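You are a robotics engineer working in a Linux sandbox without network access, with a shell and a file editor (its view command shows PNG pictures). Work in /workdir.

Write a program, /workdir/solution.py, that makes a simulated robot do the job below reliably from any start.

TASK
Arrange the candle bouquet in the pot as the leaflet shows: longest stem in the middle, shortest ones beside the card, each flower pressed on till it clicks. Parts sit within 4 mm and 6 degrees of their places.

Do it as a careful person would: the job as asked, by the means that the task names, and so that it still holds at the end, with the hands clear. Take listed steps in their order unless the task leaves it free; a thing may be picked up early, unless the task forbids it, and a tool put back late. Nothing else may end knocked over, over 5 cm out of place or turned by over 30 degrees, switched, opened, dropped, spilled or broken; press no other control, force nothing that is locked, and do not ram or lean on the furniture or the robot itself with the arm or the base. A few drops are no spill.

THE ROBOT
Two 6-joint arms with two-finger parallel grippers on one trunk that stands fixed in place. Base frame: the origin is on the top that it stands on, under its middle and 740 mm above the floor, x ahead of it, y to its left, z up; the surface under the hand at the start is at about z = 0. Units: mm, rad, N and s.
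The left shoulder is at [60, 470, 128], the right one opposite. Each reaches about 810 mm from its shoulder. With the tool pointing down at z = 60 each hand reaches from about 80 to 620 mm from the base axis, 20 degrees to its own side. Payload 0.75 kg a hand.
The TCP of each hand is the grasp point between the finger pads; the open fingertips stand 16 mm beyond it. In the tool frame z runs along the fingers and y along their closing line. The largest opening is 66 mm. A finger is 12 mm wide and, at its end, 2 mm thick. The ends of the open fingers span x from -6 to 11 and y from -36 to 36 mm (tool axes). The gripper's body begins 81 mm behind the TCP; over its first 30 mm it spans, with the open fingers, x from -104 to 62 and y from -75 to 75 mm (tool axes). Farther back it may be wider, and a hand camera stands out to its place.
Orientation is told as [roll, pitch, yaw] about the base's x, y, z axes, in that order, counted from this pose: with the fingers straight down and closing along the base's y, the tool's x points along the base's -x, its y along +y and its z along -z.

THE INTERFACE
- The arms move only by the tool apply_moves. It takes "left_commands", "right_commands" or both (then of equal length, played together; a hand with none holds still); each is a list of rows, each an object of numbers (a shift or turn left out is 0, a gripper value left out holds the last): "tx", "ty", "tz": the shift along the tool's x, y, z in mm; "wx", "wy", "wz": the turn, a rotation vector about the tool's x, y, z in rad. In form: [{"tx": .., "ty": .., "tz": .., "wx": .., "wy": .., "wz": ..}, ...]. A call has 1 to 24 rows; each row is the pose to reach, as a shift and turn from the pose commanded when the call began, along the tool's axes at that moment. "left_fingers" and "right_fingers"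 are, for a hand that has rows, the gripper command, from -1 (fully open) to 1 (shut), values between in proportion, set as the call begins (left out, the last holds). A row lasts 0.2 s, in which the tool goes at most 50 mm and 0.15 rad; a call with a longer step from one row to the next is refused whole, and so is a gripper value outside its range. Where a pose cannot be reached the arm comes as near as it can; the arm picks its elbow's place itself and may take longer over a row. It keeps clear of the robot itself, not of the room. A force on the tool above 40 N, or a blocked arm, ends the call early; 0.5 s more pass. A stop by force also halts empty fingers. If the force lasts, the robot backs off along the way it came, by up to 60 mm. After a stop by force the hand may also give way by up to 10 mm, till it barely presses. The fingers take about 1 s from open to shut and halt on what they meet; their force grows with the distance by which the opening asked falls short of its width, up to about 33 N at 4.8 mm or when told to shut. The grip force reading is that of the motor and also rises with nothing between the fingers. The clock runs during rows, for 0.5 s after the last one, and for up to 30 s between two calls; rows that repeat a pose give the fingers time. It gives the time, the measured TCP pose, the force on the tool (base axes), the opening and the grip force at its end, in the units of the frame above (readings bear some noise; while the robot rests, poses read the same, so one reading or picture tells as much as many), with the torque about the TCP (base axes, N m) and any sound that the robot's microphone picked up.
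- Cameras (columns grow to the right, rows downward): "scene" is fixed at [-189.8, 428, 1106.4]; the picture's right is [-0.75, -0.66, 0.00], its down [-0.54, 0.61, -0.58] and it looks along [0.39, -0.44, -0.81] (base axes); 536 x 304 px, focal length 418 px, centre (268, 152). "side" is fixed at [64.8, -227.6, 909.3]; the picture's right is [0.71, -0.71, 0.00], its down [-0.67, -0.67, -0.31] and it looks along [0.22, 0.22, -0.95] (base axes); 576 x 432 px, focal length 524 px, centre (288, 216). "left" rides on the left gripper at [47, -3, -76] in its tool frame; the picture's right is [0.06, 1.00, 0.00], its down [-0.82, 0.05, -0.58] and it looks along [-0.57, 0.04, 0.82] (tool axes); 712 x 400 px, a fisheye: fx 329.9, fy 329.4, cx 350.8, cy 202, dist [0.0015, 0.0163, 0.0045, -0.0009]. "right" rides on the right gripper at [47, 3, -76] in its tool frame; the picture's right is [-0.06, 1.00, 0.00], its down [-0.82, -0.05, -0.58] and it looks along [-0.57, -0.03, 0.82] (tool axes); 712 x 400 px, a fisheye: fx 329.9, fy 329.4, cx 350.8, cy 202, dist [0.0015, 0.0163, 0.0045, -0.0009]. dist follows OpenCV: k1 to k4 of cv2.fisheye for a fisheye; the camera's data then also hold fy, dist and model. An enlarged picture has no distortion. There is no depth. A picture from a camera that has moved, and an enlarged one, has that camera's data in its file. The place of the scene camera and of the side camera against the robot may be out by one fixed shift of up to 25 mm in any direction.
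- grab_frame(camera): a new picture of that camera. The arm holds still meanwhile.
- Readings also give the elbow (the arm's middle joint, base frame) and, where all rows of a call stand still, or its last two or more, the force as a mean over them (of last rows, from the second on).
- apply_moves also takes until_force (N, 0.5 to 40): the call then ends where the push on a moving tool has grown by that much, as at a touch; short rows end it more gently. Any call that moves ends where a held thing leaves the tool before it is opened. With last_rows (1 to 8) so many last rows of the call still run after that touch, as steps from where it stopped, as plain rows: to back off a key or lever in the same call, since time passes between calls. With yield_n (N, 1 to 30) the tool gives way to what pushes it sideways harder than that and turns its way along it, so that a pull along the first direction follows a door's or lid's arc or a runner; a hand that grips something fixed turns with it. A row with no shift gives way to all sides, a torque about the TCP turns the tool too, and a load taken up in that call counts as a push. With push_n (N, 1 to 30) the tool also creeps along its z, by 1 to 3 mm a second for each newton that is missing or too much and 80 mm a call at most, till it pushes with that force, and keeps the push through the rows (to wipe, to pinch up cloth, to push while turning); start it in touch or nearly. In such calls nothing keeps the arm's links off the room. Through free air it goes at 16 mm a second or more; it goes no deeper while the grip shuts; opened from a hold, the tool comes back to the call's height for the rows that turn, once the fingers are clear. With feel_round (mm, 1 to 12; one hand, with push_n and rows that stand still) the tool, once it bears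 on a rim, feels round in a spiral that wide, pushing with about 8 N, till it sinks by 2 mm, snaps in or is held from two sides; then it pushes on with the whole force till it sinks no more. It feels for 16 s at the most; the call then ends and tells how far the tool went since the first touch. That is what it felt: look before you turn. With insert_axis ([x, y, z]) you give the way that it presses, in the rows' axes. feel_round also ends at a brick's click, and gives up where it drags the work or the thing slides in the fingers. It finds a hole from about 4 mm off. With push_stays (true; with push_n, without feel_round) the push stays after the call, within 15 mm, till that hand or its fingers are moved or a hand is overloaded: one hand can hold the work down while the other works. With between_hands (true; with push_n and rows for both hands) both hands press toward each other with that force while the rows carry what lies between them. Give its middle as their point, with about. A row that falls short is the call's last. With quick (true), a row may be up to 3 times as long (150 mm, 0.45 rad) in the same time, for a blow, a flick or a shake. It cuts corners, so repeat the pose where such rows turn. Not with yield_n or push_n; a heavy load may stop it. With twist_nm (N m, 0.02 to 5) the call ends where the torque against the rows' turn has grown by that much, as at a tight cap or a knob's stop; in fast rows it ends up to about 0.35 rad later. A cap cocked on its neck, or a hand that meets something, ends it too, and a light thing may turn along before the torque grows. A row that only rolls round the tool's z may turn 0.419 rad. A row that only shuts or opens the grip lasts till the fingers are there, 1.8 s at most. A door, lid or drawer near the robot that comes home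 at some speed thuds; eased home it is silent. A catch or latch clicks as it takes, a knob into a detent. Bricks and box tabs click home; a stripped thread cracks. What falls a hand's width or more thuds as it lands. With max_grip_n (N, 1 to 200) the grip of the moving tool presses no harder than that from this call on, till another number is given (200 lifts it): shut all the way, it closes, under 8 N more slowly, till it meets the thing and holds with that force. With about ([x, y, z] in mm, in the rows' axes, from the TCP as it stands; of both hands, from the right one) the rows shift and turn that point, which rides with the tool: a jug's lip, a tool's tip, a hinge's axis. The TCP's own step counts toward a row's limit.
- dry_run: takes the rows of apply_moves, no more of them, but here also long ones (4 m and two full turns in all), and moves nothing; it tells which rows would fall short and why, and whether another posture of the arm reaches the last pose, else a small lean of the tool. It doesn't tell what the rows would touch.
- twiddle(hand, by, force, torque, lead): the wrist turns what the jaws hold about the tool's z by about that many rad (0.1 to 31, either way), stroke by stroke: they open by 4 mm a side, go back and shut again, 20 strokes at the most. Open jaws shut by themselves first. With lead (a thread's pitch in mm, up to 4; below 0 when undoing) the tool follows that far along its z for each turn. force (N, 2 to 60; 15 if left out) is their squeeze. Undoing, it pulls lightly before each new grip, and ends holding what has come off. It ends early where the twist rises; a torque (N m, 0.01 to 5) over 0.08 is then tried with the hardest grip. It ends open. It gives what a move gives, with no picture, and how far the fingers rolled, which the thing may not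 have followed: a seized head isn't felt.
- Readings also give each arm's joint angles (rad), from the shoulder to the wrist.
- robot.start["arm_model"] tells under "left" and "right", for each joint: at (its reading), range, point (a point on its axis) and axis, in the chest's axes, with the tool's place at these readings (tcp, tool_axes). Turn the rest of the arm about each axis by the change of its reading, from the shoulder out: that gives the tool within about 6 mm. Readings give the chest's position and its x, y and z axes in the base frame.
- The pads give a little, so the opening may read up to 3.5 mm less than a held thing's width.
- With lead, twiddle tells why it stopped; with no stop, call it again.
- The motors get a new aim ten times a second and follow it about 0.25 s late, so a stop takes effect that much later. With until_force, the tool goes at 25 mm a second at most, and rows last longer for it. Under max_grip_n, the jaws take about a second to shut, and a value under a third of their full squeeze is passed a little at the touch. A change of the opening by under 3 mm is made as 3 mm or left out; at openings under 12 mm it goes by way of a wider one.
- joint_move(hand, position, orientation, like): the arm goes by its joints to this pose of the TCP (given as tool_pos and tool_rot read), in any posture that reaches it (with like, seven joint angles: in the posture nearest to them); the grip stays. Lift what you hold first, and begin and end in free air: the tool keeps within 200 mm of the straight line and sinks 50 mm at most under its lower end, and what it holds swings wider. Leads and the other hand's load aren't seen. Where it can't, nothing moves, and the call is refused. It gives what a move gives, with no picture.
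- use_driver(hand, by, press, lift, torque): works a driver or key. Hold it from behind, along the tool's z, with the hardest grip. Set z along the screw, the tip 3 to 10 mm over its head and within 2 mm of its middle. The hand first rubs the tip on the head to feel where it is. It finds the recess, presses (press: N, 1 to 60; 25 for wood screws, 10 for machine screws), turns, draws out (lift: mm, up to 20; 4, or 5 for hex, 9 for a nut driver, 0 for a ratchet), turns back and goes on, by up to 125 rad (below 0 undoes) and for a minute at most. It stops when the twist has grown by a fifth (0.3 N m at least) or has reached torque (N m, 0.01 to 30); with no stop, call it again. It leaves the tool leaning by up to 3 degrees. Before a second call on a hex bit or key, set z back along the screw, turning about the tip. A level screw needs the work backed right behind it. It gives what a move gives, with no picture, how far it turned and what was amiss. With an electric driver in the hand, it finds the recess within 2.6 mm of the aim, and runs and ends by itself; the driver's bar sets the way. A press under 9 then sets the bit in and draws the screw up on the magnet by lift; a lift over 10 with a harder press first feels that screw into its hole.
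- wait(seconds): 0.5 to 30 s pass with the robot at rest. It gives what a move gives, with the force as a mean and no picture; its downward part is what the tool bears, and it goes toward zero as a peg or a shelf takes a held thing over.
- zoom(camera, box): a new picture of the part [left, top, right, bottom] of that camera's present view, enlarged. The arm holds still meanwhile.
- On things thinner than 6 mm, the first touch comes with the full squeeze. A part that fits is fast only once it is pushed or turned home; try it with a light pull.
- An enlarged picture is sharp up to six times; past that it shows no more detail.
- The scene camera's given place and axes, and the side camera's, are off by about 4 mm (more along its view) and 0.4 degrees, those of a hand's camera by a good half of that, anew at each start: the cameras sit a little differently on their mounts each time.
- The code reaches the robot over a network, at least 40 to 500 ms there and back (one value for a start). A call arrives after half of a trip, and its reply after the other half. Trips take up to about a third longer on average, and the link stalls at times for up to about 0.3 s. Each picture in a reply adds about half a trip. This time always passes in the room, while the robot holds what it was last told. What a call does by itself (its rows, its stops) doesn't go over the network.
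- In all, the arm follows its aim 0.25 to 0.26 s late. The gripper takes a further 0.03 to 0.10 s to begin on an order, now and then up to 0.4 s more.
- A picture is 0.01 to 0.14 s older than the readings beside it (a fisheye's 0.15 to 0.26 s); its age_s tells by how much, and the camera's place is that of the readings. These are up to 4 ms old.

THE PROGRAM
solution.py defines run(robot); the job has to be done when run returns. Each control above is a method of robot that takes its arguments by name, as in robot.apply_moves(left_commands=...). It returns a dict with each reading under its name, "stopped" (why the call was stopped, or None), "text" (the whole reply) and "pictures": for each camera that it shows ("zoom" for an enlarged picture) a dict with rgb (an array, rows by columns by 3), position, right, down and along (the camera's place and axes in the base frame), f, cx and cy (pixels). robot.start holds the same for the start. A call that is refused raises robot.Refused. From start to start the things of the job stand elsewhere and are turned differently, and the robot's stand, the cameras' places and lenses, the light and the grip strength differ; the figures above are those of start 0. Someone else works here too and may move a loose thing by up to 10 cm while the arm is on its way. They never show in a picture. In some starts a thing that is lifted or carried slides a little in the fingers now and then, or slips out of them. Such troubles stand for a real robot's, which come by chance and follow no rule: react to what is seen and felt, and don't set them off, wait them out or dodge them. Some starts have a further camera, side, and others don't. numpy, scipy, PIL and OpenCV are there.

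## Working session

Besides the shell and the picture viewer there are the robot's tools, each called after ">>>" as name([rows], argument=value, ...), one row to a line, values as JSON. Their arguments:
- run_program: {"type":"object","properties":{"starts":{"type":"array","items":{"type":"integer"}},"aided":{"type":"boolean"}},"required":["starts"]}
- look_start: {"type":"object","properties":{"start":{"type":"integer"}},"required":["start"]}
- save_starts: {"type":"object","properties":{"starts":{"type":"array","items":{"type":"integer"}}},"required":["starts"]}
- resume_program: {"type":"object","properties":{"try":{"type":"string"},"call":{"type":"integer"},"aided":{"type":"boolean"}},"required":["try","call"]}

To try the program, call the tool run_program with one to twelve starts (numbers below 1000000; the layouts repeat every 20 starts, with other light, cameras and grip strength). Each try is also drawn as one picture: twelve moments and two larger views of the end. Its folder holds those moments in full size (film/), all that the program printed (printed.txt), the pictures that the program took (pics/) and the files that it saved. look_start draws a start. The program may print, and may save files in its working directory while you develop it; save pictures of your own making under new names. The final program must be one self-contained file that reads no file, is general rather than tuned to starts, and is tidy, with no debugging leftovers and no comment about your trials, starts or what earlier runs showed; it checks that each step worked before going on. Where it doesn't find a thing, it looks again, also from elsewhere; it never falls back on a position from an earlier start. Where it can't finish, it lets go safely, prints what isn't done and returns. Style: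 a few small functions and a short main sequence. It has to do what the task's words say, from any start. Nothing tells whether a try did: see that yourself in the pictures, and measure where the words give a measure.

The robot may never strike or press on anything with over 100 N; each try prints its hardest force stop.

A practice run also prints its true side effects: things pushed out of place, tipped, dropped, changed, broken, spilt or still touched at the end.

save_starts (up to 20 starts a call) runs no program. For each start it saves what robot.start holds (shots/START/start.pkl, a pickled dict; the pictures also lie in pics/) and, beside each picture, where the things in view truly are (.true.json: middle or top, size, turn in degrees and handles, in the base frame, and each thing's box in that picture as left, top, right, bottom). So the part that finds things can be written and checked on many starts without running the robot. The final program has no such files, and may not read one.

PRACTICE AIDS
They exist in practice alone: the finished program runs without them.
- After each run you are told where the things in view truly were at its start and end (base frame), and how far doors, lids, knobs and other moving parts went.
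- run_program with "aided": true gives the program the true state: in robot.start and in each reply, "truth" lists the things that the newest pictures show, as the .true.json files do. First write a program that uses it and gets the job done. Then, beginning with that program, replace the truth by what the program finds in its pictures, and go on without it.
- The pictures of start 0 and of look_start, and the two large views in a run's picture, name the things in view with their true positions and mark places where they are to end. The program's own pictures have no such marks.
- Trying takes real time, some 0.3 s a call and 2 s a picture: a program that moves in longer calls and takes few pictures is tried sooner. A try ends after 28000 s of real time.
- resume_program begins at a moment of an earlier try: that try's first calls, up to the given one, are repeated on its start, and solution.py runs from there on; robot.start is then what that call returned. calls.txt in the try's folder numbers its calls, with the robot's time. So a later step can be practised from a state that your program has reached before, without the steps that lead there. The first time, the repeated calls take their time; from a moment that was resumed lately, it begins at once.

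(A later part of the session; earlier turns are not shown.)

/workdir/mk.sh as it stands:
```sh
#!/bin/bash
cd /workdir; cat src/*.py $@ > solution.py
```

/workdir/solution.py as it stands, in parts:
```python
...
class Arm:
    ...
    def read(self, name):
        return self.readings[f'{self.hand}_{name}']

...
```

```bash
cd /workdir && cat src/h_survey.py src/i_work.py
```

```text
# ---------------------------------------------------------------- finding the parts

def hulls(room, views):
    """For each colour, the cells over the table that most views show in it, placed things left out."""
    cells, colours = TABLE.reshape(-1, 3), ('leaf', 'pink', 'purple', 'yellow', 'wood', 'white')
    votes = np.zeros((len(cells), len(colours)), np.int8)
    for view in views:
        least = view.tone[..., 2] - norm(view.tone[..., :2], axis=-1)
        bright = (ndimage.white_tophat(least, 25) > .2) & (likeness(view.tone, 'white') > 1.3)
        masks = [likeness(view.tone, colour) > .6 for colour in colours[:-1]] + [bright]
        seen = np.dstack([cv2.dilate(mask.astype(np.uint8), np.ones((3, 3))) for mask in masks]) > 0
        dark, clay = (likeness(view.tone, colour) > .5 for colour in ('dark', 'clay'))
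        ballots = np.where(seen, 2, np.where(np.array([dark, dark | clay])[..., None], 0, -3)).astype(np.int8)
        for part in np.array_split(np.arange(len(cells)), 8):
            spots = view.project(cells[part])
            part, (u, v) = part[view.shows(spots)], spots[view.shows(spots)].round().astype(int).T
            votes[part] += ballots[(cells[part, 2] < POT_TOP).astype(int), v, u]
    found = {}
    for colour, count in zip(colours, votes.T):
        points = cells[count > 4].astype(float)
        for thing in [room.pot, *room.placed.values()]:
            points = points[distance(thing, points) > (2 if thing is room.pot else 10)]
        found[colour] = points
    return found


def clusters(points, least):
    """The groups of cells that nearly adjoin."""
    cells, mask = tuple(((points - TABLE[0, 0, 0]) / 4).round().astype(int).T), np.zeros(TABLE.shape[:3], bool)
    mask[cells] = True
    labels = ndimage.label(ndimage.binary_dilation(mask), np.ones((3, 3, 3)))[0][cells]
    return [points[labels == label] for label in np.flatnonzero(np.bincount(labels) >= least)]


def main_axis(points):
    return np.linalg.eigh(np.cov(points.T))[1][:, -1]


def heading_of(points):
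    """The turn that lays x along the points, as seen from above."""
    return spin(np.arctan2(*main_axis(points[:, :2])[::-1]))


def blobs(group):
    """The middles of the round heaps in a group of cells."""
    while len(group) > 150:
        middle = group[np.argmax((cdist(group[::9], group) < 18).sum(1)) * 9]
        for _ in range(4):
            middle = group[norm(group - middle, axis=1) < 26].mean(0)
        yield middle
        group = group[norm(group - middle, axis=1) > 32]


def attitudes(kind, middle, leans, count=1):
    """A flower there, leaning by each of the leans (degrees) in count directions."""
    turns = [spin(2 * np.pi * i / count) @ pitch(np.radians(lean)) for lean in leans for i in range(count if lean else 1)]
    return [Thing(kind, shift(middle) @ turn @ rise(-kind.centre)) for turn in turns]


def guesses(colour, group):
    """For each thing that may have given these cells, the poses that it may have."""
    middle, size = group.mean(0), np.ptp(group, axis=0)
    if colour == 'white':
        leans = [spin(angle, 1, 2) @ rise(-53) for angle in (0, 1.57, -1.57)]
        return [[Thing(CARD, shift(middle) @ heading_of(group) @ lean) for lean in leans]] * int(28 < norm(size) < 90)
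    if colour == 'leaf':
        axis = main_axis(group)
        along, top = (group - middle) @ axis, group[:, 2].max()
        standing = size[2] > .6 * norm(size[:2])
        kind = min((LONG, MEDIUM, SHORT), key=lambda kind: abs(kind.length - (top - 2 if standing else np.ptp(along))))
        ends = [(middle + along.max() * axis, axis), (middle + along.min() * axis, -axis)]
        ends += [([*middle[:2], kind.length + 6], np.array([0, 0, 1]))] * int(standing)
        return [[Thing(kind, pointing(*end) @ rise(-kind.length)) for end in ends]]
    kind = next(kind for kind in FLOWERS if kind.colour == colour)
    return [attitudes(kind, middle, (0, 90), 5) for middle in blobs(group)] if size.max() < 110 else []


def find_block(cells, views):
    for group in clusters(cells[cells[:, 2] < 20], 2000):
        guess = Thing(BLOCK, shift(group.mean(0) * [1, 1, 0]) @ heading_of(group))
        block, match = best_fit([guess], views, [8, .01, 1e-4, .1], shake=1, reaches=(12, 8, 6, 5))
        if match > .3:
            return block
    raise Trouble('the block is not to be seen')


def plausible(room, thing):
    """Whether a part may be there: it rests on something, is not where something else is, and is not of the next kit."""
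    points, middle, things = thing.points, thing.middle, room.things()
    gap = min(points[:, 2].min(), *(distance(other, points).min() for other in things))
    alone = all(distance(other, middle) > (8 if other.kind.colour == thing.kind.colour else -8) for other in things)
    ours = middle[1] < min(room.loose[0].middle[1] + 85, TABLE[..., 1].max() - 25)
    return gap < 10 and points[:, 2].min() > -14 and alone and ours


def find_parts(room, views):
    """Note the block and the loose parts; return the kinds that are missing."""
    room.loose, cells = [], hulls(room, views)
    room.loose = [block := find_block(cells.pop('wood'), views)]
    groups = [(colour, group) for colour, points in cells.items() for group in clusters(points, 15)]
    if len(fallen := cells['leaf'][cells['leaf'][:, 2] < 20]) > 15:     # the pot may hide the middle of a lying stem
        groups.append(('leaf', fallen))
    options = [things for colour, group in groups for things in guesses(colour, group)]
    options += [[Thing(seat.kind, block.pose @ turn @ seat.pose) for turn in TURNS[::18]] for seat in SEATS]
    options += [[Thing(place.kind, room.pot.pose @ place.pose)] for place, stem in STEM_UNDER.items()
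                if stem in room.placed and place not in room.placed]
    missing = [place.kind for place in PLACES if place not in room.placed]
    for load in room.held():
        missing.remove(load.kind)
    found = [best_fit(things, views, [5, 4, .04, .1], things[0].kind.centre, shake=1, reaches=(12, 8, 6, 5))
             for things in options if things[0].kind in missing]
    for thing, match in sorted(found, key=lambda result: -result[1]):
        if match > .22 and thing.kind in missing and plausible(room, thing):
            missing.remove(thing.kind)
            room.loose.append(thing)
    return missing


def find_placed(room, views):
    """Note which places are filled. A flower counts only if it has clicked."""
    for place in PLACES:
        if any(STEM_UNDER.get(other) is place for other in room.placed):
            continue
        part = room.placed.get(place, Thing(place.kind, room.pot.pose @ place.pose))
        match = best_fit([part], views, [2, 1, .01, .01], shake=1, reaches=(6, 4, 3))[1]
        if match > .45 and place not in STEM_UNDER:
            room.placed[place] = part
        elif match < .12:
            room.placed.pop(place, None)


def survey(room):
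    """Find the pot and the parts; the first time, calibrate the arms as well."""
    for arm in room.arms:
        park(room, arm)
    room.unseen = max([190] + [corners(part)[:, 2].max() + 10 for part in room.placed.values()])
    room.loose = []
    views, sightings = sweep(room), {arm: [] for arm in room.arms}
    find_pot(room, views)
    if not room.calibrated:
        calibrate(room, sightings, (40, 80), 4)
        for view in views:
            view.place()
    find_placed(room, views)
    if find_parts(room, views):
        find_parts(room, views + sweep(room))
    room.unseen = 0
    room.extend([room.pot] if room.calibrated else room.things())
    if not room.calibrated:
        room.left = max(thing.middle[1] for thing in room.things()) + 85
        calibrate(room, sightings, (20, 45), 3)
        room.calibrated = True


def watch(room, arm):
    """Make sure, with this arm's camera as it stands, that no bare table shows where a thing should be."""
    view = View(room, arm)
    for thing in room.pot, *room.loose:
        if thing.kind is POT or thing.kind in FLOWERS:
            spots = view.project(corners(thing, 12))
            if (likeness(view.sample(spots[None])[0], 'table') & view.shows(spots)).mean() > .3:
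                raise Trouble(f'the {thing.kind.name} is not where it was')


def opening(flower, views):
    """Roughly the way that a flower opens: there the folds of its petals cast fine shadows, while the rest is smooth."""
    ways, score = unit(RANDOM.normal(size=(2000, 3))), 0
    for view in views:
        back = view.pose[:3, 3] - flower.middle
        facing, scale = ways[ways @ unit(back) > .4], view.camera['f'] / norm(back)
        fine, coarse = (cv2.GaussianBlur(view.tone[..., 2], (0, 0), size * scale) for size in (.3, 1))
        spots = view.project(flower.middle + (flower.kind.solids[0][0] - 2) * facing).astype(np.float32)[None]
        folds = cv2.remap(abs(fine - coarse), spots[..., 0], spots[..., 1], cv2.INTER_LINEAR)[0].clip(0, .07)
        cosines = ways @ facing.T
        score += ((cosines > (.7 if flower.kind is TULIP else .37)) | (cosines < -.98)) @ (folds - .03)
    return ways[score.argmax()]


def slips(part):
    """A stem or the card as it may be mistaken: end for end, or shifted along its length."""
    return [Thing(part.kind, part.pose @ rise(part.kind.centre + along) @ pitch(angle) @ rise(-part.kind.centre))
            for along, angle in product(range(-36, 37, 12), (0, np.pi))]


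def refit(guesses, views, tilt=.2):
    kind = guesses[0].kind
    thing, match = best_fit(guesses, views, [5, 4, tilt, .4], kind.centre, shake=1, reaches=(8, 5, 4, 3, 2, 1.5))
    if match < .25:
        raise Trouble(f'the {kind.name} is not where it was')
    return thing


def bearing(room, arm, flower, views):
    """Find out whether a flower stands, or else how it lies."""
    kind, middle = flower.kind, flower.middle
    if opening(flower, views)[2] > .9:
        return refit(attitudes(kind, middle, [0]), views, 1e-4)
    views = views + [look(room, arm, [flower], (30, 60), [view.pose for view in views])]
    way = opening(flower, views)
    fallen = sorted(attitudes(kind, middle, (40, 58, 90, 120, 153), 16), key=lambda thing: -thing.pose[:3, 2] @ way)
    return refit(fallen[:12] + attitudes(kind, middle, [90] * (kind is TULIP), 16), views, .05)


def inspect(room, part):
    """Measure a loose part from close by."""
    arm, views, is_flower = room.arms[int(part.middle[1] < 0)], [], part.kind in FLOWERS
    park(room, room.other(arm))
    for slopes in (50, 70) if is_flower else (35, 55), (30, 50):
        views.append(look(room, arm, [part], slopes, [view.pose for view in views]))
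        watch(room, room.other(arm))
        found = refit(attitudes(part.kind, part.middle, (0, 90), 8) if is_flower else slips(part), views)
    if is_flower:
        found = bearing(room, arm, found, views)
    lowest = found.points[:, 2].min()
    gap = lowest - BLOCK.length * (lowest > 18)     # it rests on the table or on the block
    part.pose = rise(-gap * (gap < 2.5)) @ found.pose
    room.extend([part])


# ---------------------------------------------------------------- the work

def approach(room, arm, tool, offset):
    """Travel to the pose offset from the tool pose, in the posture that was rated for it."""
    travel(room, arm, arm.solve(offset, arm.solve(tool, np.zeros(6))))


def seize(room, move):
    """Close in on the part by the hand's own camera and grip it."""
    arm, part, grasp = move.arm, move.part, move.grasp
    park(room, room.other(arm))
    arm.width = grasp.width
    arm.grip(grasp.width + SPARE)
    approach(room, arm, part.pose @ grasp.tool, part.pose @ grasp.tool @ rise(-50))
    for back in (22, 0):
        watch(room, room.other(arm))
        view = View(room, arm, corners(part))
        part.pose, match, _ = fit(part, [view], [2, 1, .005, .02], part.kind.centre, reaches=(6, 4, 3, 2, 1.5))
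        if match < .2:
            raise Trouble(f'the {part.kind.name} is not where it was')
        tool = part.pose @ grasp.tool @ rise(-back)
        arm.settle(tool, -15 * tool[:3, 2], 3 if back else 1.2)
    arm.grip(0)
    arm.grip(0)
    if not arm.holds():
        raise Trouble(f'the {part.kind.name} is not between the fingers')


def take(room, move):
    room.tried.append(move.arm)
    seize(room, move)
    room.loose.remove(move.part)
    arm, start = move.arm, move.arm.tool()
    arm.load = Thing(move.part.kind, inv(start) @ move.part.pose)
    for height in 8, 22, 45:
        arm.slide(rise(height) @ start, 4)
    watch(room, room.other(arm))


def margins(room, arm, goal):
    """By what margin the arm can set its load down at goal, for each turn of the load."""
    return rate(room, arm, arm.load, goal, [Grasp(inv(arm.load.pose), arm.width, 0)])[0]


def hover(room, arm, goal, height):
    """Carry the load to height over goal, turned as suits the arm best."""
    park(room, room.other(arm))
    free = margins(room, arm, goal)
    if free.max() < -2:
        raise Trouble(f'the {arm.load.kind.name} cannot be set down as it is held')
    arm.load.pose = arm.load.pose @ inv(arm.load.kind.turns[free.argmax()])
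    tool = goal @ inv(arm.load.pose)
    approach(room, arm, tool, rise(height) @ tool)


def let_go(arm):
    """Open the fingers and draw back; return the thing that they held."""
    part, arm.load = arm.load and Thing(arm.load.kind, arm.tool() @ arm.load.pose), None
    for opening in arm.read('finger_gap') + 4, arm.width + SPARE:
        arm.grip(min(opening, OPEN))
    arm.slide(arm.tool() @ rise(-45), 6)
    return part


def put_down(room, arm, spot=None):
    """Put the load on the table: on the spot given, or where that is easiest."""
    if spot is None:
        spot = max(free_spots(room, arm.load.kind, 16), key=lambda spot: margins(room, arm, spot).max() + 3 * spot[2, 2])
    hover(room, arm, spot, 30)
    arm.lower(spot @ inv(arm.load.pose), 10)
    room.loose.append(let_go(arm))
    park(room, arm)


def support(room, place):
    return room.placed[STEM_UNDER[place]] if place in STEM_UNDER else room.pot


def entry(room, place):
    """The pose of a part as it meets its hole or its peg."""
    pose = room.pot.pose @ place.pose @ rise(DEPTH)
    if place in STEM_UNDER:
        stem = support(room, place)
        pose[:3, 3] = carry(stem.pose, [[0, 0, stem.kind.length]])[0]
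    return pose


def two_views(room, arm, things, slopes, frame=None):
    first = look(room, arm, things, slopes, frame=frame)
    return [first, look(room, arm, things, slopes, [first.pose], frame)]


def find_again(room, thing, views):
    """Correct the place of the pot, or of a stem in it, by the views."""
    if thing is room.pot:
        pose, match, _ = fit(thing, views, [3, .01, 1e-4, .02], shake=1.5)
    else:
        pose, match, _ = fit(thing, views, [3, 1, .01, .001], thing.kind.length, shake=1)
    if match < .35:
        raise Trouble(f'the {thing.kind.name} is not where it was')
    if thing is room.pot:
        move_pot(room, pose)
    thing.pose = pose


def in_hand(load, grip, views):
    """The load as the views show it, gripped at this height of it. It may have slid in the fingers."""
    is_flower = load.kind in FLOWERS
    held, match = best_fit([load], views, [3, 3, .003 if is_flower else .05, .05], grip, reaches=(5, 8, 5, 3, 2, 1.5))
    slid, better = best_fit([load] if is_flower or match > .6 else slips(load), views, [6, 6, .2, .1], grip,
                            reaches=(16, 8, 5, 3, 2, 1.5))
    if better > match + .1 and (not is_flower or slid.pose[:3, 2] @ load.pose[:3, 2] < .992):
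        held, match = slid, better
    if match < .35:
        raise Trouble(f'the {load.kind.name} is not in the hand as it was')
    return held


def measure(room, arm, place):
    """Let the other hand see the load over its place, and correct both; tell how large the correction is."""
    (load,), under, gate = room.held(), support(room, place), entry(room, place)
    before = gate @ inv(arm.load.pose)
    frame = np.r_[corners(load), corners(under)[6:] if under is room.pot else carry(gate, lathe((9, -50)))]
    views = two_views(room, room.other(arm), [load, under], (20, 45) if under is room.pot else (0, 25), frame)
    find_again(room, under, views)
    for view in views:
        view.pose = arm.tool() @ inv(view.other_tool) @ view.pose
    arm.load.pose = inv(arm.tool()) @ in_hand(*room.held(), inv(arm.load.pose)[2, 3], views).pose
    return norm(untwist(inv(entry(room, place)) @ before @ arm.load.pose) * [1, 1, .4, 40, 40, 20])


def line_up(room, arm, place):
    """Bring the load to just over its entry, and correct its pose till the pictures agree with it."""
    correction = np.inf
    for _ in range(6):
        close = correction < 8
        if close:
            arm.settle(entry(room, place) @ rise(7) @ inv(arm.load.pose), [0, 0, 15], 1.5)
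        else:
            hover(room, arm, release_pose(room, place), 25 + (PEG if place in STEM_UNDER else DEPTH - SHORT_BY))
        correction = measure(room, arm, place)
        if close and correction < 2.5:
            return arm.settle(entry(room, place) @ rise(5) @ inv(arm.load.pose), [0, 0, 15], .8, 4)
    raise Trouble(f'the {place.kind.name} does not come into line')


def set_in(room, arm, place):
    """Lower a stem or the card into its hole."""
    tool = release_pose(room, place) @ inv(arm.load.pose)
    if arm.lower(tool, 12, 4) > 8:
        arm.feel()
    if arm.tool()[2, 3] - tool[2, 3] > 8:
        raise Trouble(f'the {place.kind.name} does not go into its hole')


def press_on(room, arm, place):
    """Slide a flower onto its peg and press till it clicks; then ease off, with the stem upright."""
    room.readings['clicked'] = False
    home = entry(room, place) @ rise(-PEG) @ inv(arm.load.pose)
    if arm.lower(rise(2) @ home, 12, 3) > 4:
        raise Trouble(f'the {place.kind.name} does not go onto its peg')
    arm.lower(rise(-15) @ home, 36, 3)
    if not room.readings['clicked']:
        raise Trouble(f'the {place.kind.name} does not click')
    room.readings['clicked'] = False
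    arm.creep(rise(1) @ release_pose(room, place) @ inv(arm.load.pose))


def check(room, arm, place):
    """By what shift a placed part is off its place, as this arm's camera sees it."""
    part = room.placed[place]
    views = two_views(room, arm, [part, room.pot], (20, 40), np.r_[corners(part), corners(room.pot)[6:]])
    find_again(room, room.pot, views)
    part.pose, match, _ = fit(part, views, [3, 3, .015 if place in STEM_UNDER else .04, .04], part.kind.centre)
    if match < .3 or part.pose[2, 2] < np.cos(np.radians(6)):
        raise Trouble(f'the {part.kind.name} is not in its place')
    return part.middle - Thing(place.kind, room.pot.pose @ place.pose).middle


def deliver(room, arm, place):
    line_up(room, arm, place)
    (press_on if place in STEM_UNDER else set_in)(room, arm, place)
    room.placed[place], room.setbacks, room.tried = Thing(place.kind, room.pot.pose @ place.pose), 0, []
    let_go(arm)
    park(room, arm)
    check(room, room.other(arm), place)


def straighten(room, flower, lean):
    """Stand a leaning flower upright by closing the fingers on it where it should be."""
    moves = []
    for arm in room.arms:
        for grasp, margins in zip(flower.kind.grasps, rate(room, arm, flower, flower.pose, flower.kind.grasps)):
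            for tool, margin in zip(flower.kind.turns @ grasp.tool, margins):
                closing = (flower.pose @ tool)[:3, 1]
                merit = margin - grasp.cost - 3 * max(5 - margin, 0) - 2 * norm(np.cross(closing, lean))
                moves.append(Move(merit, arm, flower, replace(grasp, tool=tool @ shift([0, -closing @ lean, 0]))))
    move = max(moves, key=lambda move: move.merit)
    if move.merit < -10:
        raise Trouble(f'the {flower.kind.name} leans and cannot be reached')
    seize(room, move)
    tool = move.arm.tool()
    across = lean - tool[:3, 1] * (tool[:3, 1] @ lean)
    if norm(across) > 1.2:
        move.arm.creep(shift(-across) @ tool)
    let_go(move.arm)
    park(room, move.arm)


def review(room):
    """The holes are loose enough to let a tall flower lean out of its place; straighten those that do, the peony last."""
    arm, further = room.arms[int(room.pot.middle[1] < 0)], {place: np.zeros(3) for place in TALL}
    for _ in range(12):
        park(room, room.other(arm))
        leans = [(place, lean) for place in TALL if norm(lean := check(room, arm, place) * [1, 1, 0]) > 2.8]
        if not leans:
            return
        place, lean = leans[-1]
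        straighten(room, room.placed[place], .9 * lean + further[place])
        further[place] += .2 * lean
    raise Trouble('a flower keeps leaning')


def turn_pot(room, merit_of):
    """Pull the pot round by one of its stems, and find it anew."""
    move, angle = plan_turn(room, merit_of)
    if room.home is None:
        room.home = room.pot.pose
    seize(room, move)
    hold = shift(-move.part.middle) @ move.arm.tool()
    for _ in range(8):
        move_pot(room, pulled(room, move.place, angle / 8).pot.pose)
        move.arm.slide(shift(move.part.middle) @ hold, 4)
    move.arm.slide(move.arm.tool(), 4)      # take the strain off the arm
    let_go(move.arm)
    survey(room)


def next_place(room):
    """The place that is due, and the parts for it; of two places alike, the one farther from the parts."""
    kind = next(place.kind for place in PLACES if place not in room.placed)
    parts = [part for part in room.loose if part.kind is kind]
    places = [place for place in PLACES if place.kind is kind and place not in room.placed]
    return max(places, key=lambda place: sum(norm(release_pose(room, place)[:3, 3] - part.middle) for part in parts)), parts


def work(room):
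    """Make one move towards the finished bouquet."""
    place, parts = next_place(room)
    for arm in room.arms:
        if arm.load and arm.load.kind is place.kind and room.setbacks % 3:
            return deliver(room, arm, place)
        if arm.load:
            return put_down(room, arm)
    if not parts:
        raise Trouble(f'no {place.kind.name} is to be seen')
    if place.kind is CARD and slot_merit(room) < 0:
        return turn_pot(room, slot_merit)
    part = max(parts, key=lambda part: best_move(room, part, release_pose(room, place)).merit)
    inspect(room, part)
    move = plan(room, part, place)
    if move.merit < -18:
        raise Trouble(f'the {part.kind.name} cannot be brought to its place')
    take(room, move)
    if move.place:
        deliver(room, move.arm, place)
    else:
        put_down(room, move.arm, move.spot)


def attempt(step, *arguments):
    """Whether a step worked; if not, say why."""
    try:
        step(*arguments)
        return True
    except Trouble as trouble:
        print(f'Trouble: {trouble}.')
        return False


def back_out(room, arm):
    """After a trouble, draw the hand away from the things."""
    near = room.safety(arm, arm.q[None])[0] < 18
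    if arm.load and arm.holds():
        if near:
            arm.slide(rise(40) @ arm.tool(), 6)
    elif near or arm.load and arm.read('finger_gap') > 1:
        let_go(arm)
    else:
        arm.load = None


def arrange(room):
    survey(room)
    for _ in range(3 * len(PLACES)):
        if len(room.placed) < len(PLACES):
            work(room)
        elif room.home is not None and home_merit(room) < 0:
            turn_pot(room, home_merit)
        else:
            return review(room)
    raise Trouble('the parts do not come to their places')


def run(robot):
    room = Room(robot)
    while not (finished := attempt(arrange, room)) and room.setbacks < 6:
        room.setbacks += 1
        for arm in room.arms:
            attempt(back_out, room, arm)
    for arm in room.arms:
        attempt(back_out, room, arm)
        if arm.load:
            attempt(put_down, room, arm)
        attempt(park, room, arm)
    undone = [place.kind.name for place in PLACES if place not in room.placed] or ['the last check of the flowers']
    print('The bouquet is finished.' if finished else f"Not done: {', '.join(undone)}.")
```

```bash
cd /workdir && cat dev/rec.py dev/drop.py lg; ls runs | tail -20; df -h /workdir | tail -1
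```

```text
# ---- development only
import pickle, os, json, time, sys, traceback
np.set_printoptions(suppress=True,linewidth=200,precision=1)
LOG=open('log.txt','w')
ROBOT=None; ROOM=None
def log(*a): print(f"{ROBOT.n:4d} {ROBOT.last['time_s']:6.0f}s",*a,file=LOG,flush=True)
class Rec:
    def __init__(s,robot): s.r=robot; s.start=robot.start; s.Refused=robot.Refused; s.n=0; s.truth=robot.start.get('truth'); s.last=robot.start; s.all={}
    def __getattr__(s,name):
        def f(**kw):
            s.n+=1; r=getattr(s.r,name)(**kw); s.truth=r.get('truth',s.truth)
            if 'time_s' in r: s.last=r
            if r.get('stopped') or r.get('heard'): log('  #',name,r.get('stopped'),r.get('heard'))
            if name in('grab_frame','zoom'):
                for p in r.get('pictures',{}).values(): s.rgb=p['rgb']
            return r
        return f
_init=View.__init__
def _view(s,room,arm,*a,**k):
    _init(s,room,arm,*a,**k); s.n=arm.robot.n; s.truth=arm.robot.truth
    os.makedirs('views',exist_ok=True); cv2.imwrite(f'views/{s.n:04d}.jpg',arm.robot.rgb[...,::-1],[cv2.IMWRITE_JPEG_QUALITY,97,cv2.IMWRITE_JPEG_SAMPLING_FACTOR,cv2.IMWRITE_JPEG_SAMPLING_FACTOR_444])
    pickle.dump(dict(hand=arm.hand,q=s.q,camera=s.camera,offset=s.offset,pose=s.pose,white=arm.white,truth=s.truth,tool=arm.tool(),cal=arm.calibration,
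      state=dict(pot=ROOM.pot and ROOM.pot.pose,loose=[(t.kind.name,t.pose) for t in ROOM.loose],placed={PLACES.index(p):t.pose for p,t in ROOM.placed.items()},far=ROOM.far,left=ROOM.left,
      arms={a.hand:dict(q=a.q,cal=a.calibration,mount=a.mount,gap=a.read('finger_gap'),width=a.width,load=a.load and (a.load.kind.name,a.load.pose)) for a in ROOM.arms})),open(f'views/{s.n:04d}.pkl','wb'))
View.__init__=_view
KINDS={'long flower stem':LONG,'medium flower stem':MEDIUM,'short flower stem':SHORT,'greeting pick':CARD,'pink peony candle':PEONY,'purple tulip candle':TULIP,'yellow rose candle':ROSE,'terracotta pot':POT,'stem block':BLOCK}
def true(kind,near):
    L=[t for t in ROBOT.truth or [] if KINDS.get(t['name']) is kind]
    if not L: return None
    t=min(L,key=lambda t:norm(np.array(t['centre'])-near)); return '(%d %d %d y%d t%d)'%(*t['centre'],t['yaw'],t['tilt'])
def true_off(place):
    T=ROBOT.truth or []; p=[t for t in T if KINDS.get(t['name']) is POT]; L=[t for t in T if KINDS.get(t['name']) is place.kind]
    if not(p and L): return ''
    P=shift([*p[0]['centre'][:2],75])@spin(np.radians(p[0]['yaw'])); g=(P@place.pose@rise(place.kind.length/2))[:3,3]
    t=min(L,key=lambda t:norm(t['centre']-g)); return 'true %.1f t%d'%(norm(t['centre']-g),t['tilt'])
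def say(t):
    c=(t.pose@rise(t.kind.length/2))[:3,3]; a=t.pose[:3,2]; tilt=np.degrees(np.arccos(np.clip(a[2],-1,1)))
    yaw=np.degrees(np.arctan2(a[1],a[0]) if tilt>30 else np.arctan2(t.pose[1,0],t.pose[0,0]))
    return '%s[%.1f %.1f %.1f y%.0f t%.1f]%s'%(t.kind.name[:5],*c,yaw,tilt,true(t.kind,c) or '')
def wrap(name,before=None,after=None,owner=None):
    f=getattr(owner,name) if owner else globals()[name]
    def g(*a,**k):
        if before: before(*a,**k)
        r=f(*a,**k)
        if after: after(r,*a,**k)
        return r
    setattr(owner,name,g) if owner else globals().__setitem__(name,g)
def _room(r,s,robot):
    global ROOM; ROOM=s
wrap('__init__',after=_room,owner=Room)
def caller(n=3): return sys._getframe(n).f_code.co_name
def _fit(r,thing,views,*a,**k):
    if caller() in('seize','find_again','check'): log('    fit',caller(),[v.n for v in views],say(Thing(thing.kind,r[0])),'m%.2f'%r[1],'d',untwist(inv(thing.pose)@r[0])*[1,1,1,57.3,57.3,57.3])
wrap('fit',after=_fit)
def _best(r,things,views,*a,**k):
    if caller() in('in_hand','refit','calibrate') or caller()=='find_placed' and r[1]>.1: log('    best',caller(),[v.n for v in views][-3:],say(r[0]),'m%.2f'%r[1],'d',untwist(inv(things[0].pose)@r[0].pose)*[1,1,1,57.3,57.3,57.3])
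wrap('best_fit',after=_best)
wrap('find_pot',after=lambda r,room,views:log('pot',say(room.pot),[v.n for v in views]))
wrap('find_parts',after=lambda r,room,views:log('parts',' '.join(say(t) for t in room.loose),'MISSING',[k.name for k in r]))
wrap('survey',before=lambda room:log('SURVEY'),after=lambda r,room:log('surveyed',say(room.pot),'far %.0f left %.0f'%(room.far,room.left),len(room.placed),'cpu %.0f'%time.process_time()))
wrap('plan',after=lambda m,room,part,place:log('PLAN',say(part),m.arm.hand,'merit %.1f tilt %.0f z %.0f w %.0f'%(m.merit,np.degrees(np.arccos(-m.grasp.tool[2,2])),m.grasp.tool[2,3],m.grasp.width),PLACES.index(place),'' if m.place else 'RELAY %s'%m.spot[:3,3]))
wrap('plan_turn',after=lambda r,room,f:log('PLAN TURN',f.__name__,'%.1f'%f(room),r[0].arm.hand,PLACES.index(r[0].place),'angle %.0f merit %.1f'%(np.degrees(r[1]),r[0].merit),say(room.pot),'->',say(pulled(room,r[0].place,r[1]).pot)))
wrap('slide',after=lambda r,s,tool,*a:caller()=='turn_pot' and log('    drag',s.tool()[:3,3]-tool[:3,3],s.read('force'),s.read('finger_gap')),owner=Arm)
wrap('take',after=lambda r,room,m:log('  took gap',m.arm.read('finger_gap'),m.arm.read('force')))
wrap('settle',after=lambda r,s,tool,*a,**k:log('    settle',s.tool()[:3,3]-tool[:3,3],s.read('force')),owner=Arm)
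wrap('lower',after=lambda r,s,tool,*a,**k:log('    lower',s.tool()[:3,3]-tool[:3,3],s.read('force'),'gap',s.read('finger_gap')),owner=Arm)
wrap('straighten',before=lambda room,f,lean:log('# STRAIGHTEN',f.kind.name,lean))
wrap('feel',after=lambda r,s:log('# FEEL',ROBOT.last['text'].split('time_s')[0][:200],s.tool()[:3,3]),owner=Arm)
wrap('creep',after=lambda r,s,tool:log('    creep',s.tool()[:3,3]-tool[:3,3],s.read('force')),owner=Arm)
wrap('measure',after=lambda r,*a:log('    corr %.1f'%r))
wrap('let_go',before=lambda arm:log('  let go',arm.hand,arm.read('force'),arm.read('finger_gap')))
wrap('check',after=lambda r,room,arm,place:log('CHECK',PLACES.index(place),'%.1f'%norm(r),r,true_off(place)))
wrap('__init__',after=lambda r,s,*a:None,owner=Arm)
def _trouble(s,*a): Exception.__init__(s,*a); isinstance(s,Refusal) and 'no way there' in a[0] or log('TROUBLE',*a,[f.name for f in traceback.extract_stack() if f.name not in('g','<module>','_trouble')][-5:])
Trouble.__init__=_trouble
_run=run
def run(robot):
    global ROBOT; ROBOT=Rec(robot)
    try: _run(ROBOT)
    except Exception: log(traceback.format_exc())
    log('END',len(ROOM.placed),'cpu %.0f'%time.process_time())
def restore(robot,run,n,start):
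    """the room as it was at view n of an earlier try"""
    global ROBOT; d=pickle.load(open(f'/workdir/runs/{run}/views/{n:04d}.pkl','rb')); S=d['state']; ROBOT=Rec(robot); NAMES={k.name:k for k in KINDS.values()}
    first=pickle.load(open(f'/workdir/shots/{start}/start.pkl','rb')); ROBOT.start=dict(robot.start,pictures=first['pictures'])
    room=Room(ROBOT); room.unseen=0; room.far,room.left=S['far'],S['left']; room.calibrated=True
    room.pot=Thing(POT,S['pot']); room.loose=[Thing(NAMES[n],p) for n,p in S['loose']]; room.placed={PLACES[i]:Thing(PLACES[i].kind,p) for i,p in S['placed'].items()}
    for a in room.arms:
        A=S['arms'][a.hand]; a.calibration,a.mount,a.width=A['cal'],A['mount'],A['width']; a.load=A['load'] and Thing(NAMES[A['load'][0]],A['load'][1]); a.opening=0 if a.load else A['gap']
        for f in sorted(glob.glob(f'/workdir/runs/{run}/views/*.pkl')):
            e=pickle.load(open(f,'rb'))
            if e['hand']==a.hand: a.white=e['white']; break
    return room
import glob

# ---- development only: let go of some parts on purpose
DROPS={}; TAKEN=[]
def _plan_drops(r,s,robot):
    R=np.random.default_rng(int(abs(robot.start['left_tool_pos'][0]*10+robot.start['right_tool_pos'][1]*1000)))
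    for kind in (R.choice([LONG,MEDIUM,SHORT]),*R.choice([PEONY,TULIP,ROSE],2,replace=False),*[CARD]*int(R.random()<.6)): DROPS[kind]=R.choice(['lift','travel','over'],p=[.4,.4,.2])
    log('# DROPS',{k.name:str(v) for k,v in DROPS.items()})
wrap('__init__',after=_plan_drops,owner=Room)
def _drop(arm,when):
    if arm.load and DROPS.get(arm.load.kind)==when:
        del DROPS[arm.load.kind]; log('# DROP',when,say(ROOM.held()[0])); arm.grip(min(arm.width+10,66)); arm.grip(0); arm.grip(0); raise Trouble('let go on purpose')
wrap('take',after=lambda r,room,m:_drop(m.arm,'lift'))
wrap('swing',after=lambda r,arm,*a:_drop(arm,'travel'),owner=Arm)
wrap('measure',before=lambda room,arm,place:_drop(arm,'over'))
#!/bin/bash
# lg run [from to] : without a range, the main events only
f=/workdir/runs/$1/log.txt
if [ -z "$2" ]; then grep -E "PLAN|CHECK|TROUBLE|#|END|Trace|Error|MISSING \['" $f | sed -E "s/parts .* MISSING/MISSING/; s/\['(run', ')+/['/; s/ cpu [0-9]+//; s/^ +//; s/ +[0-9]+s / /; s/ +/ /g" | cut -c1-130
else awk -v a=$2 -v b=$3 '$1>=a && $1<=b' $f | grep -v "find_again .* pot" | sed -E "s/^ +//; s/ +[0-9]+s / /; s/ +/ /g; s/(fit|best) //" | cut -c1-170; fi
022_start35
022_start38
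023_start26
023_start28
023_start31
023_start33
023_start39
023_start55
024_start41
024_start49
024_start52
024_start54
024_start56
024_start57
025_start61
025_start69
025_start72
025_start74
025_start76
025_start77
/dev/vda        252G  8.2G   73G  11% /
```

```bash
cd /workdir && ./mk.sh dev/rec.py && python3 -c "import ast;ast.parse(open('solution.py').read())"
```

```text
(no output)
```

>>> run_program(starts=[60,63,65,70,71,75], aided=true)

```text
start 60: the program ran to its end; ended at 1516 s after 1127 calls; force stops 0; side effects: none; picture: runs/026_start60/film.png
truly, at the start (base frame, mm): terracotta pot middle [368.0, -29.0, 38.0], turned -88.0 degrees; long flower stem middle [406.0, 184.0, 86.0], turned -89.0 degrees; medium flower stem middle [407.0, 125.0, 67.0], turned -89.0 degrees; medium flower stem middle [346.0, 180.0, 67.0], turned -89.0 degrees; short flower stem middle [347.0, 124.0, 48.0], turned -89.0 degrees; short flower stem middle [286.0, 178.0, 48.0], turned -89.0 degrees; greeting pick middle [287.0, 122.0, 38.0], turned -89.0 degrees; pink peony candle middle [404.0, -167.0, 20.0], turned 164.0 degrees; purple tulip candle middle [331.0, -144.0, 23.0], turned -78.0 degrees; purple tulip candle middle [317.0, -242.0, 17.0], turned -21.0 degrees; yellow rose candle middle [262.0, -60.0, 19.0], turned -150.0 degrees; yellow rose candle middle [158.0, -53.0, 19.0], turned 8.0 degrees; stem block middle [347.0, 152.0, 14.0], turned -89.0 degrees; leaflet middle [566.0, -77.0, 133.0], turned -88.0 degrees; brass-footed wick middle [230.0, 325.0, 45.0], turned -90.0 degrees; yellow wax layer middle [320.0, 340.0, 8.0], turned -90.0 degrees
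truly, at the end (base frame, mm): terracotta pot middle [368.0, -30.0, 38.0], turned -87.0 degrees; long flower stem middle [371.0, -29.0, 125.0], turned -75.0 degrees; medium flower stem middle [398.0, 6.0, 106.0], turned -75.0 degrees; medium flower stem middle [401.0, -62.0, 106.0], turned -33.0 degrees; short flower stem middle [346.0, 8.0, 87.0], turned 5.0 degrees; short flower stem middle [349.0, -69.0, 87.0], turned -131.0 degrees; greeting pick middle [322.0, -32.0, 77.0], turned -87.0 degrees; pink peony candle middle [371.0, -29.0, 215.0], turned 102.0 degrees; purple tulip candle middle [398.0, 6.0, 180.0], turned -175.0 degrees; purple tulip candle middle [401.0, -62.0, 180.0], turned -58.0 degrees; yellow rose candle middle [346.0, 8.0, 139.0], turned -175.0 degrees; yellow rose candle middle [349.0, -69.0, 139.0], turned -87.0 degrees; brass-footed wick middle [230.0, 395.0, 45.0], turned -90.0 degrees; yellow wax layer middle [320.0, 340.0, 8.0], turned -90.0 degrees; brass-footed wick middle [230.0, 325.0, 45.0], turned -90.0 degrees; pink wax layer middle [405.0, 340.0, 7.0], turned -90.0 degrees
The bouquet is finished.

start 63: the program ran to its end; ended at 1811 s after 1187 calls; force stops 0; side effects: none; picture: runs/026_start63/film.png
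truly, at the start (base frame, mm): terracotta pot middle [355.0, -20.0, 38.0], turned -87.0 degrees; long flower stem middle [288.0, 196.0, 86.0], turned -69.0 degrees; medium flower stem middle [309.0, 142.0, 67.0], turned -69.0 degrees; medium flower stem middle [233.0, 172.0, 67.0], turned -69.0 degrees; short flower stem middle [253.0, 120.0, 48.0], turned -69.0 degrees; short flower stem middle [177.0, 150.0, 48.0], turned -69.0 degrees; greeting pick middle [197.0, 98.0, 38.0], turned -69.0 degrees; pink peony candle middle [359.0, -159.0, 20.0], turned -134.0 degrees; purple tulip candle middle [227.0, -81.0, 17.0], turned 168.0 degrees; purple tulip candle middle [261.0, -229.0, 17.0], turned 69.0 degrees; yellow rose candle middle [157.0, -96.0, 19.0], turned -111.0 degrees; yellow rose candle middle [71.0, -99.0, 19.0], turned -24.0 degrees; stem block middle [243.0, 146.0, 14.0], turned -69.0 degrees; brass-footed wick middle [230.0, 325.0, 45.0], turned -90.0 degrees; yellow wax layer middle [320.0, 340.0, 8.0], turned -90.0 degrees; pink wax layer middle [405.0, 340.0, 7.0], turned -90.0 degrees
truly, at the end (base frame, mm): terracotta pot middle [355.0, -20.0, 38.0], turned -87.0 degrees; long flower stem middle [359.0, -20.0, 125.0], turned -34.0 degrees; medium flower stem middle [389.0, -53.0, 106.0], turned -43.0 degrees; medium flower stem middle [385.0, 15.0, 106.0], turned -29.0 degrees; short flower stem middle [338.0, -60.0, 87.0], turned 61.0 degrees; short flower stem middle [333.0, 17.0, 87.0], turned -53.0 degrees; greeting pick middle [309.0, -23.0, 77.0], turned 93.0 degrees; pink peony candle middle [359.0, -19.0, 215.0], turned -154.0 degrees; purple tulip candle middle [385.0, 15.0, 180.0], turned 61.0 degrees; purple tulip candle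 middle [389.0, -53.0, 180.0], turned -67.0 degrees; yellow rose candle middle [333.0, 17.0, 139.0], turned -12.0 degrees; yellow rose candle middle [338.0, -60.0, 139.0], turned -130.0 degrees; yellow wax layer middle [320.0, 340.0, 8.0], turned -90.0 degrees; brass-footed wick middle [230.0, 395.0, 45.0], turned -90.0 degrees; brass-footed wick middle [230.0, 325.0, 45.0], turned -90.0 degrees; pink wax layer middle [405.0, 340.0, 7.0], turned -90.0 degrees
The bouquet is finished.

start 65: the program ran to its end; ended at 2050 s after 1148 calls; force stops 0; side effects: none; picture: runs/026_start65/film.png
truly, at the start (base frame, mm): terracotta pot middle [385.0, 36.0, 38.0], turned -87.0 degrees; long flower stem middle [395.0, 209.0, 86.0], turned -105.0 degrees; medium flower stem middle [380.0, 152.0, 67.0], turned -105.0 degrees; medium flower stem middle [336.0, 222.0, 67.0], turned -105.0 degrees; short flower stem middle [322.0, 167.0, 48.0], turned -105.0 degrees; short flower stem middle [278.0, 237.0, 48.0], turned -105.0 degrees; greeting pick middle [264.0, 182.0, 38.0], turned -105.0 degrees; pink peony candle middle [475.0, -108.0, 20.0], turned 104.0 degrees; purple tulip candle middle [383.0, -79.0, 17.0], turned 169.0 degrees; purple tulip candle middle [295.0, -217.0, 17.0], turned 3.0 degrees; yellow rose candle middle [391.0, -152.0, 19.0], turned -112.0 degrees; yellow rose candle middle [160.0, -56.0, 19.0], turned -43.0 degrees; stem block middle [329.0, 195.0, 14.0], turned -105.0 degrees; brass-footed wick middle [280.0, 375.0, 45.0], turned -90.0 degrees; yellow wax layer middle [370.0, 390.0, 8.0], turned -90.0 degrees; brass-footed wick middle [280.0, 445.0, 45.0], turned -90.0 degrees
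truly, at the end (base frame, mm): terracotta pot middle [385.0, 36.0, 38.0], turned -87.0 degrees; long flower stem middle [388.0, 36.0, 125.0], turned -84.0 degrees; medium flower stem middle [419.0, 3.0, 106.0], turned -96.0 degrees; medium flower stem middle [416.0, 71.0, 106.0], turned -97.0 degrees; short flower stem middle [366.0, -4.0, 87.0], turned 36.0 degrees; short flower stem middle [363.0, 73.0, 87.0], turned 81.0 degrees; greeting pick middle [339.0, 34.0, 77.0], turned -87.0 degrees; pink peony candle middle [388.0, 35.0, 215.0], turned 158.0 degrees; purple tulip candle middle [419.0, 3.0, 180.0], turned -68.0 degrees; purple tulip candle middle [416.0, 71.0, 180.0], turned -122.0 degrees; yellow rose candle middle [366.0, -4.0, 139.0], turned -47.0 degrees; yellow rose candle middle [363.0, 73.0, 139.0], turned 75.0 degrees; brass-footed wick middle [280.0, 375.0, 45.0], turned -90.0 degrees; brass-footed wick middle [280.0, 445.0, 45.0], turned -90.0 degrees; yellow wax layer middle [370.0, 390.0, 8.0], turned -90.0 degrees; pink wax layer middle [455.0, 390.0, 7.0], turned -90.0 degrees
The bouquet is finished.

start 70: the program ran to its end; ended at 1465 s after 1093 calls; force stops 0; side effects: none; picture: runs/026_start70/film.png
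truly, at the start (base frame, mm): terracotta pot middle [320.0, 39.0, 38.0], turned -88.0 degrees; long flower stem middle [390.0, 239.0, 86.0], turned -81.0 degrees; medium flower stem middle [399.0, 181.0, 67.0], turned -81.0 degrees; medium flower stem middle [331.0, 227.0, 67.0], turned -81.0 degrees; short flower stem middle [340.0, 171.0, 48.0], turned -81.0 degrees; short flower stem middle [271.0, 217.0, 48.0], turned -81.0 degrees; greeting pick middle [280.0, 162.0, 38.0], turned -81.0 degrees; pink peony candle middle [427.0, -95.0, 20.0], turned -60.0 degrees; purple tulip candle middle [302.0, -107.0, 23.0], turned -89.0 degrees; purple tulip candle middle [240.0, -149.0, 17.0], turned -68.0 degrees; yellow rose candle middle [227.0, -80.0, 19.0], turned -5.0 degrees; yellow rose candle middle [159.0, -118.0, 19.0], turned -48.0 degrees; stem block middle [335.0, 199.0, 14.0], turned -81.0 degrees; yellow wax layer middle [320.0, 390.0, 8.0], turned -90.0 degrees; brass-footed wick middle [230.0, 375.0, 45.0], turned -90.0 degrees; pink wax layer middle [405.0, 390.0, 7.0], turned -90.0 degrees
truly, at the end (base frame, mm): terracotta pot middle [320.0, 38.0, 38.0], turned -88.0 degrees; long flower stem middle [324.0, 38.0, 125.0], turned -86.0 degrees; medium flower stem middle [352.0, 5.0, 106.0], turned -103.0 degrees; medium flower stem middle [351.0, 73.0, 106.0], turned -76.0 degrees; short flower stem middle [298.0, 76.0, 87.0], turned 48.0 degrees; short flower stem middle [301.0, -1.0, 87.0], turned -77.0 degrees; greeting pick middle [274.0, 36.0, 77.0], turned -88.0 degrees; pink peony candle middle [324.0, 38.0, 215.0], turned 32.0 degrees; purple tulip candle middle [351.0, 73.0, 180.0], turned -160.0 degrees; purple tulip candle middle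 [352.0, 5.0, 180.0], turned -62.0 degrees; yellow rose candle middle [298.0, 76.0, 139.0], turned -16.0 degrees; yellow rose candle middle [301.0, -1.0, 139.0], turned -8.0 degrees; yellow wax layer middle [320.0, 390.0, 8.0], turned -90.0 degrees; brass-footed wick middle [230.0, 375.0, 45.0], turned -90.0 degrees; brass-footed wick middle [230.0, 445.0, 45.0], turned -90.0 degrees; pink wax layer middle [405.0, 390.0, 7.0], turned -90.0 degrees
The bouquet is finished.

start 71: the program ran to its end; ended at 1998 s after 1419 calls; force stops 0; side effects: none; picture: runs/026_start71/film.png
truly, at the start (base frame, mm): terracotta pot middle [307.0, 71.0, 38.0], turned 75.0 degrees; long flower stem middle [334.0, 286.0, 86.0], turned -74.0 degrees; medium flower stem middle [351.0, 230.0, 67.0], turned -74.0 degrees; medium flower stem middle [277.0, 267.0, 67.0], turned -74.0 degrees; short flower stem middle [293.0, 213.0, 48.0], turned -74.0 degrees; short flower stem middle [220.0, 251.0, 48.0], turned -74.0 degrees; greeting pick middle [235.0, 197.0, 38.0], turned -74.0 degrees; pink peony candle middle [412.0, -53.0, 20.0], turned 66.0 degrees; purple tulip candle middle [320.0, -68.0, 23.0], turned -95.0 degrees; purple tulip candle middle [238.0, -161.0, 17.0], turned -65.0 degrees; yellow rose candle middle [205.0, -59.0, 19.0], turned 79.0 degrees; yellow rose candle middle [124.0, -105.0, 19.0], turned 95.0 degrees; stem block middle [285.0, 240.0, 14.0], turned -74.0 degrees; brass-footed wick middle [230.0, 425.0, 45.0], turned -90.0 degrees; leaflet middle [585.0, 83.0, 133.0], turned -90.0 degrees; yellow wax layer middle [320.0, 440.0, 8.0], turned -90.0 degrees
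truly, at the end (base frame, mm): terracotta pot middle [315.0, 62.0, 38.0], turned 71.0 degrees; long flower stem middle [312.0, 64.0, 125.0], turned -55.0 degrees; medium flower stem middle [274.0, 40.0, 106.0], turned 81.0 degrees; medium flower stem middle [295.0, 104.0, 106.0], turned -8.0 degrees; short flower stem middle [347.0, 92.0, 87.0], turned -30.0 degrees; short flower stem middle [322.0, 20.0, 87.0], turned 123.0 degrees; greeting pick middle [359.0, 48.0, 77.0], turned 71.0 degrees; pink peony candle middle [311.0, 63.0, 215.0], turned 134.0 degrees; purple tulip candle middle [274.0, 40.0, 180.0], turned -65.0 degrees; purple tulip candle middle [295.0, 104.0, 180.0], turned 101.0 degrees; yellow rose candle middle [349.0, 92.0, 139.0], turned -61.0 degrees; yellow rose candle middle [322.0, 20.0, 139.0], turned 77.0 degrees; brass-footed wick middle [230.0, 425.0, 45.0], turned -90.0 degrees; yellow wax layer middle [320.0, 440.0, 8.0], turned -90.0 degrees; pink wax layer middle [405.0, 440.0, 7.0], turned -90.0 degrees; stem block middle [283.0, 241.0, 14.0], turned -73.0 degrees
Trouble: the tulip is not where it was.
The bouquet is finished.

start 75: the program ran to its end; ended at 1978 s after 1367 calls; force stops 0; side effects: none; picture: runs/026_start75/film.png
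truly, at the start (base frame, mm): terracotta pot middle [448.0, 10.0, 38.0], turned 97.0 degrees; long flower stem middle [299.0, 83.0, 86.0], turned -84.0 degrees; medium flower stem middle [306.0, 25.0, 67.0], turned -84.0 degrees; medium flower stem middle [240.0, 74.0, 67.0], turned -84.0 degrees; short flower stem middle [246.0, 18.0, 48.0], turned -84.0 degrees; short flower stem middle [180.0, 68.0, 48.0], turned -84.0 degrees; greeting pick middle [186.0, 12.0, 38.0], turned -84.0 degrees; pink peony candle middle [480.0, -142.0, 20.0], turned 143.0 degrees; purple tulip candle middle [396.0, -118.0, 23.0], turned -116.0 degrees; purple tulip candle middle [354.0, -208.0, 17.0], turned 162.0 degrees; yellow rose candle middle [272.0, -152.0, 19.0], turned 40.0 degrees; yellow rose candle middle [168.0, -232.0, 19.0], turned -75.0 degrees; stem block middle [243.0, 46.0, 14.0], turned -84.0 degrees; brass-footed wick middle [280.0, 375.0, 45.0], turned -90.0 degrees; yellow wax layer middle [370.0, 390.0, 8.0], turned -90.0 degrees; leaflet middle [644.0, 42.0, 133.0], turned -92.0 degrees
truly, at the end (base frame, mm): terracotta pot middle [450.0, 20.0, 38.0], turned 99.0 degrees; long flower stem middle [446.0, 19.0, 125.0], turned 65.0 degrees; medium flower stem middle [424.0, -19.0, 106.0], turned -92.0 degrees; medium flower stem middle [413.0, 49.0, 106.0], turned 71.0 degrees; short flower stem middle [476.0, -14.0, 87.0], turned -132.0 degrees; short flower stem middle [464.0, 61.0, 87.0], turned -161.0 degrees; greeting pick middle [496.0, 27.0, 77.0], turned -82.0 degrees; pink peony candle middle [447.0, 20.0, 215.0], turned 105.0 degrees; purple tulip candle middle [413.0, 49.0, 180.0], turned -115.0 degrees; purple tulip candle middle [424.0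, -19.0, 180.0], turned -107.0 degrees; yellow rose candle middle [464.0, 61.0, 139.0], turned -31.0 degrees; yellow rose candle middle [476.0, -14.0, 139.0], turned 37.0 degrees; brass-footed wick middle [280.0, 375.0, 45.0], turned -90.0 degrees; brass-footed wick middle [280.0, 445.0, 45.0], turned -90.0 degrees; yellow wax layer middle [370.0, 390.0, 8.0], turned -90.0 degrees; pink wax layer middle [455.0, 390.0, 7.0], turned -90.0 degrees
The bouquet is finished.
```

```bash
cd /workdir; ls runs/026_start71 | head -20; for s in 60 63 65 70 71 75; do echo "== $s"; ./lg 026_start$s | grep -vE "^[0-9]+ (PLAN [a-z]|CHECK)|snap" ; done
```

```text
calls.txt
film
film.png
log.txt
pics
printed.txt
solution.py
views
== 60
1081 # STRAIGHTEN peony [-4.2 2.8 0. ]
1127 END 11
== 63
1052 # STRAIGHTEN tulip [ 3.8 -1.2 0. ]
1097 # STRAIGHTEN peony [3.4 2.3 0. ]
1142 # STRAIGHTEN peony [4.2 3.1 0. ]
1187 END 11
== 65
1104 # STRAIGHTEN peony [4.3 0.3 0. ]
1148 END 11
== 70
1049 # STRAIGHTEN tulip [4.1 0.1 0. ]
1093 END 11
== 71
482 TROUBLE the tulip is not where it was ['attempt', 'arrange', 'work', 'inspect', 'watch']
993 PLAN TURN slot_merit -6.9 left 1 angle 60 merit 2.8 pot[306.2 74.8 75.0 y76 t0.0](307 71 38 y76 t0) -> pot[272.5 18.0 75.0 y13
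1143 PLAN TURN home_merit -11.5 left 1 angle -60 merit 2.2 pot[278.5 18.2 75.0 y128 t0.0](279 14 38 y128 t0) -> pot[319.4 70.0 75.
1238 # STRAIGHTEN tulip [-2.3 2.4 0. ]
1281 # STRAIGHTEN tulip [-2.7 3. 0. ]
1327 # STRAIGHTEN tulip [3.6 0. 0. ]
1370 # STRAIGHTEN peony [3.6 3.6 0. ]
1419 END 11
== 75
947 PLAN TURN slot_merit -15.4 right 1 angle 80 merit 2.5 pot[445.9 6.9 75.0 y97 t0.0](448 10 38 y97 t0) -> pot[445.7 -77.9 75.0 y
1095 PLAN TURN home_merit -19.6 right 1 angle -80 merit -0.2 pot[443.5 -68.6 75.0 y173 t0.0](446 -66 38 y174 t0) -> pot[448.4 16.1
1186 # STRAIGHTEN tulip [2.5 0.9 0. ]
1229 # STRAIGHTEN tulip [ 3.4 -0.3 0. ]
1273 # STRAIGHTEN tulip [ 2.6 -0.1 0. ]
1319 # STRAIGHTEN peony [3. 4.4 0. ]
1367 END 11
```

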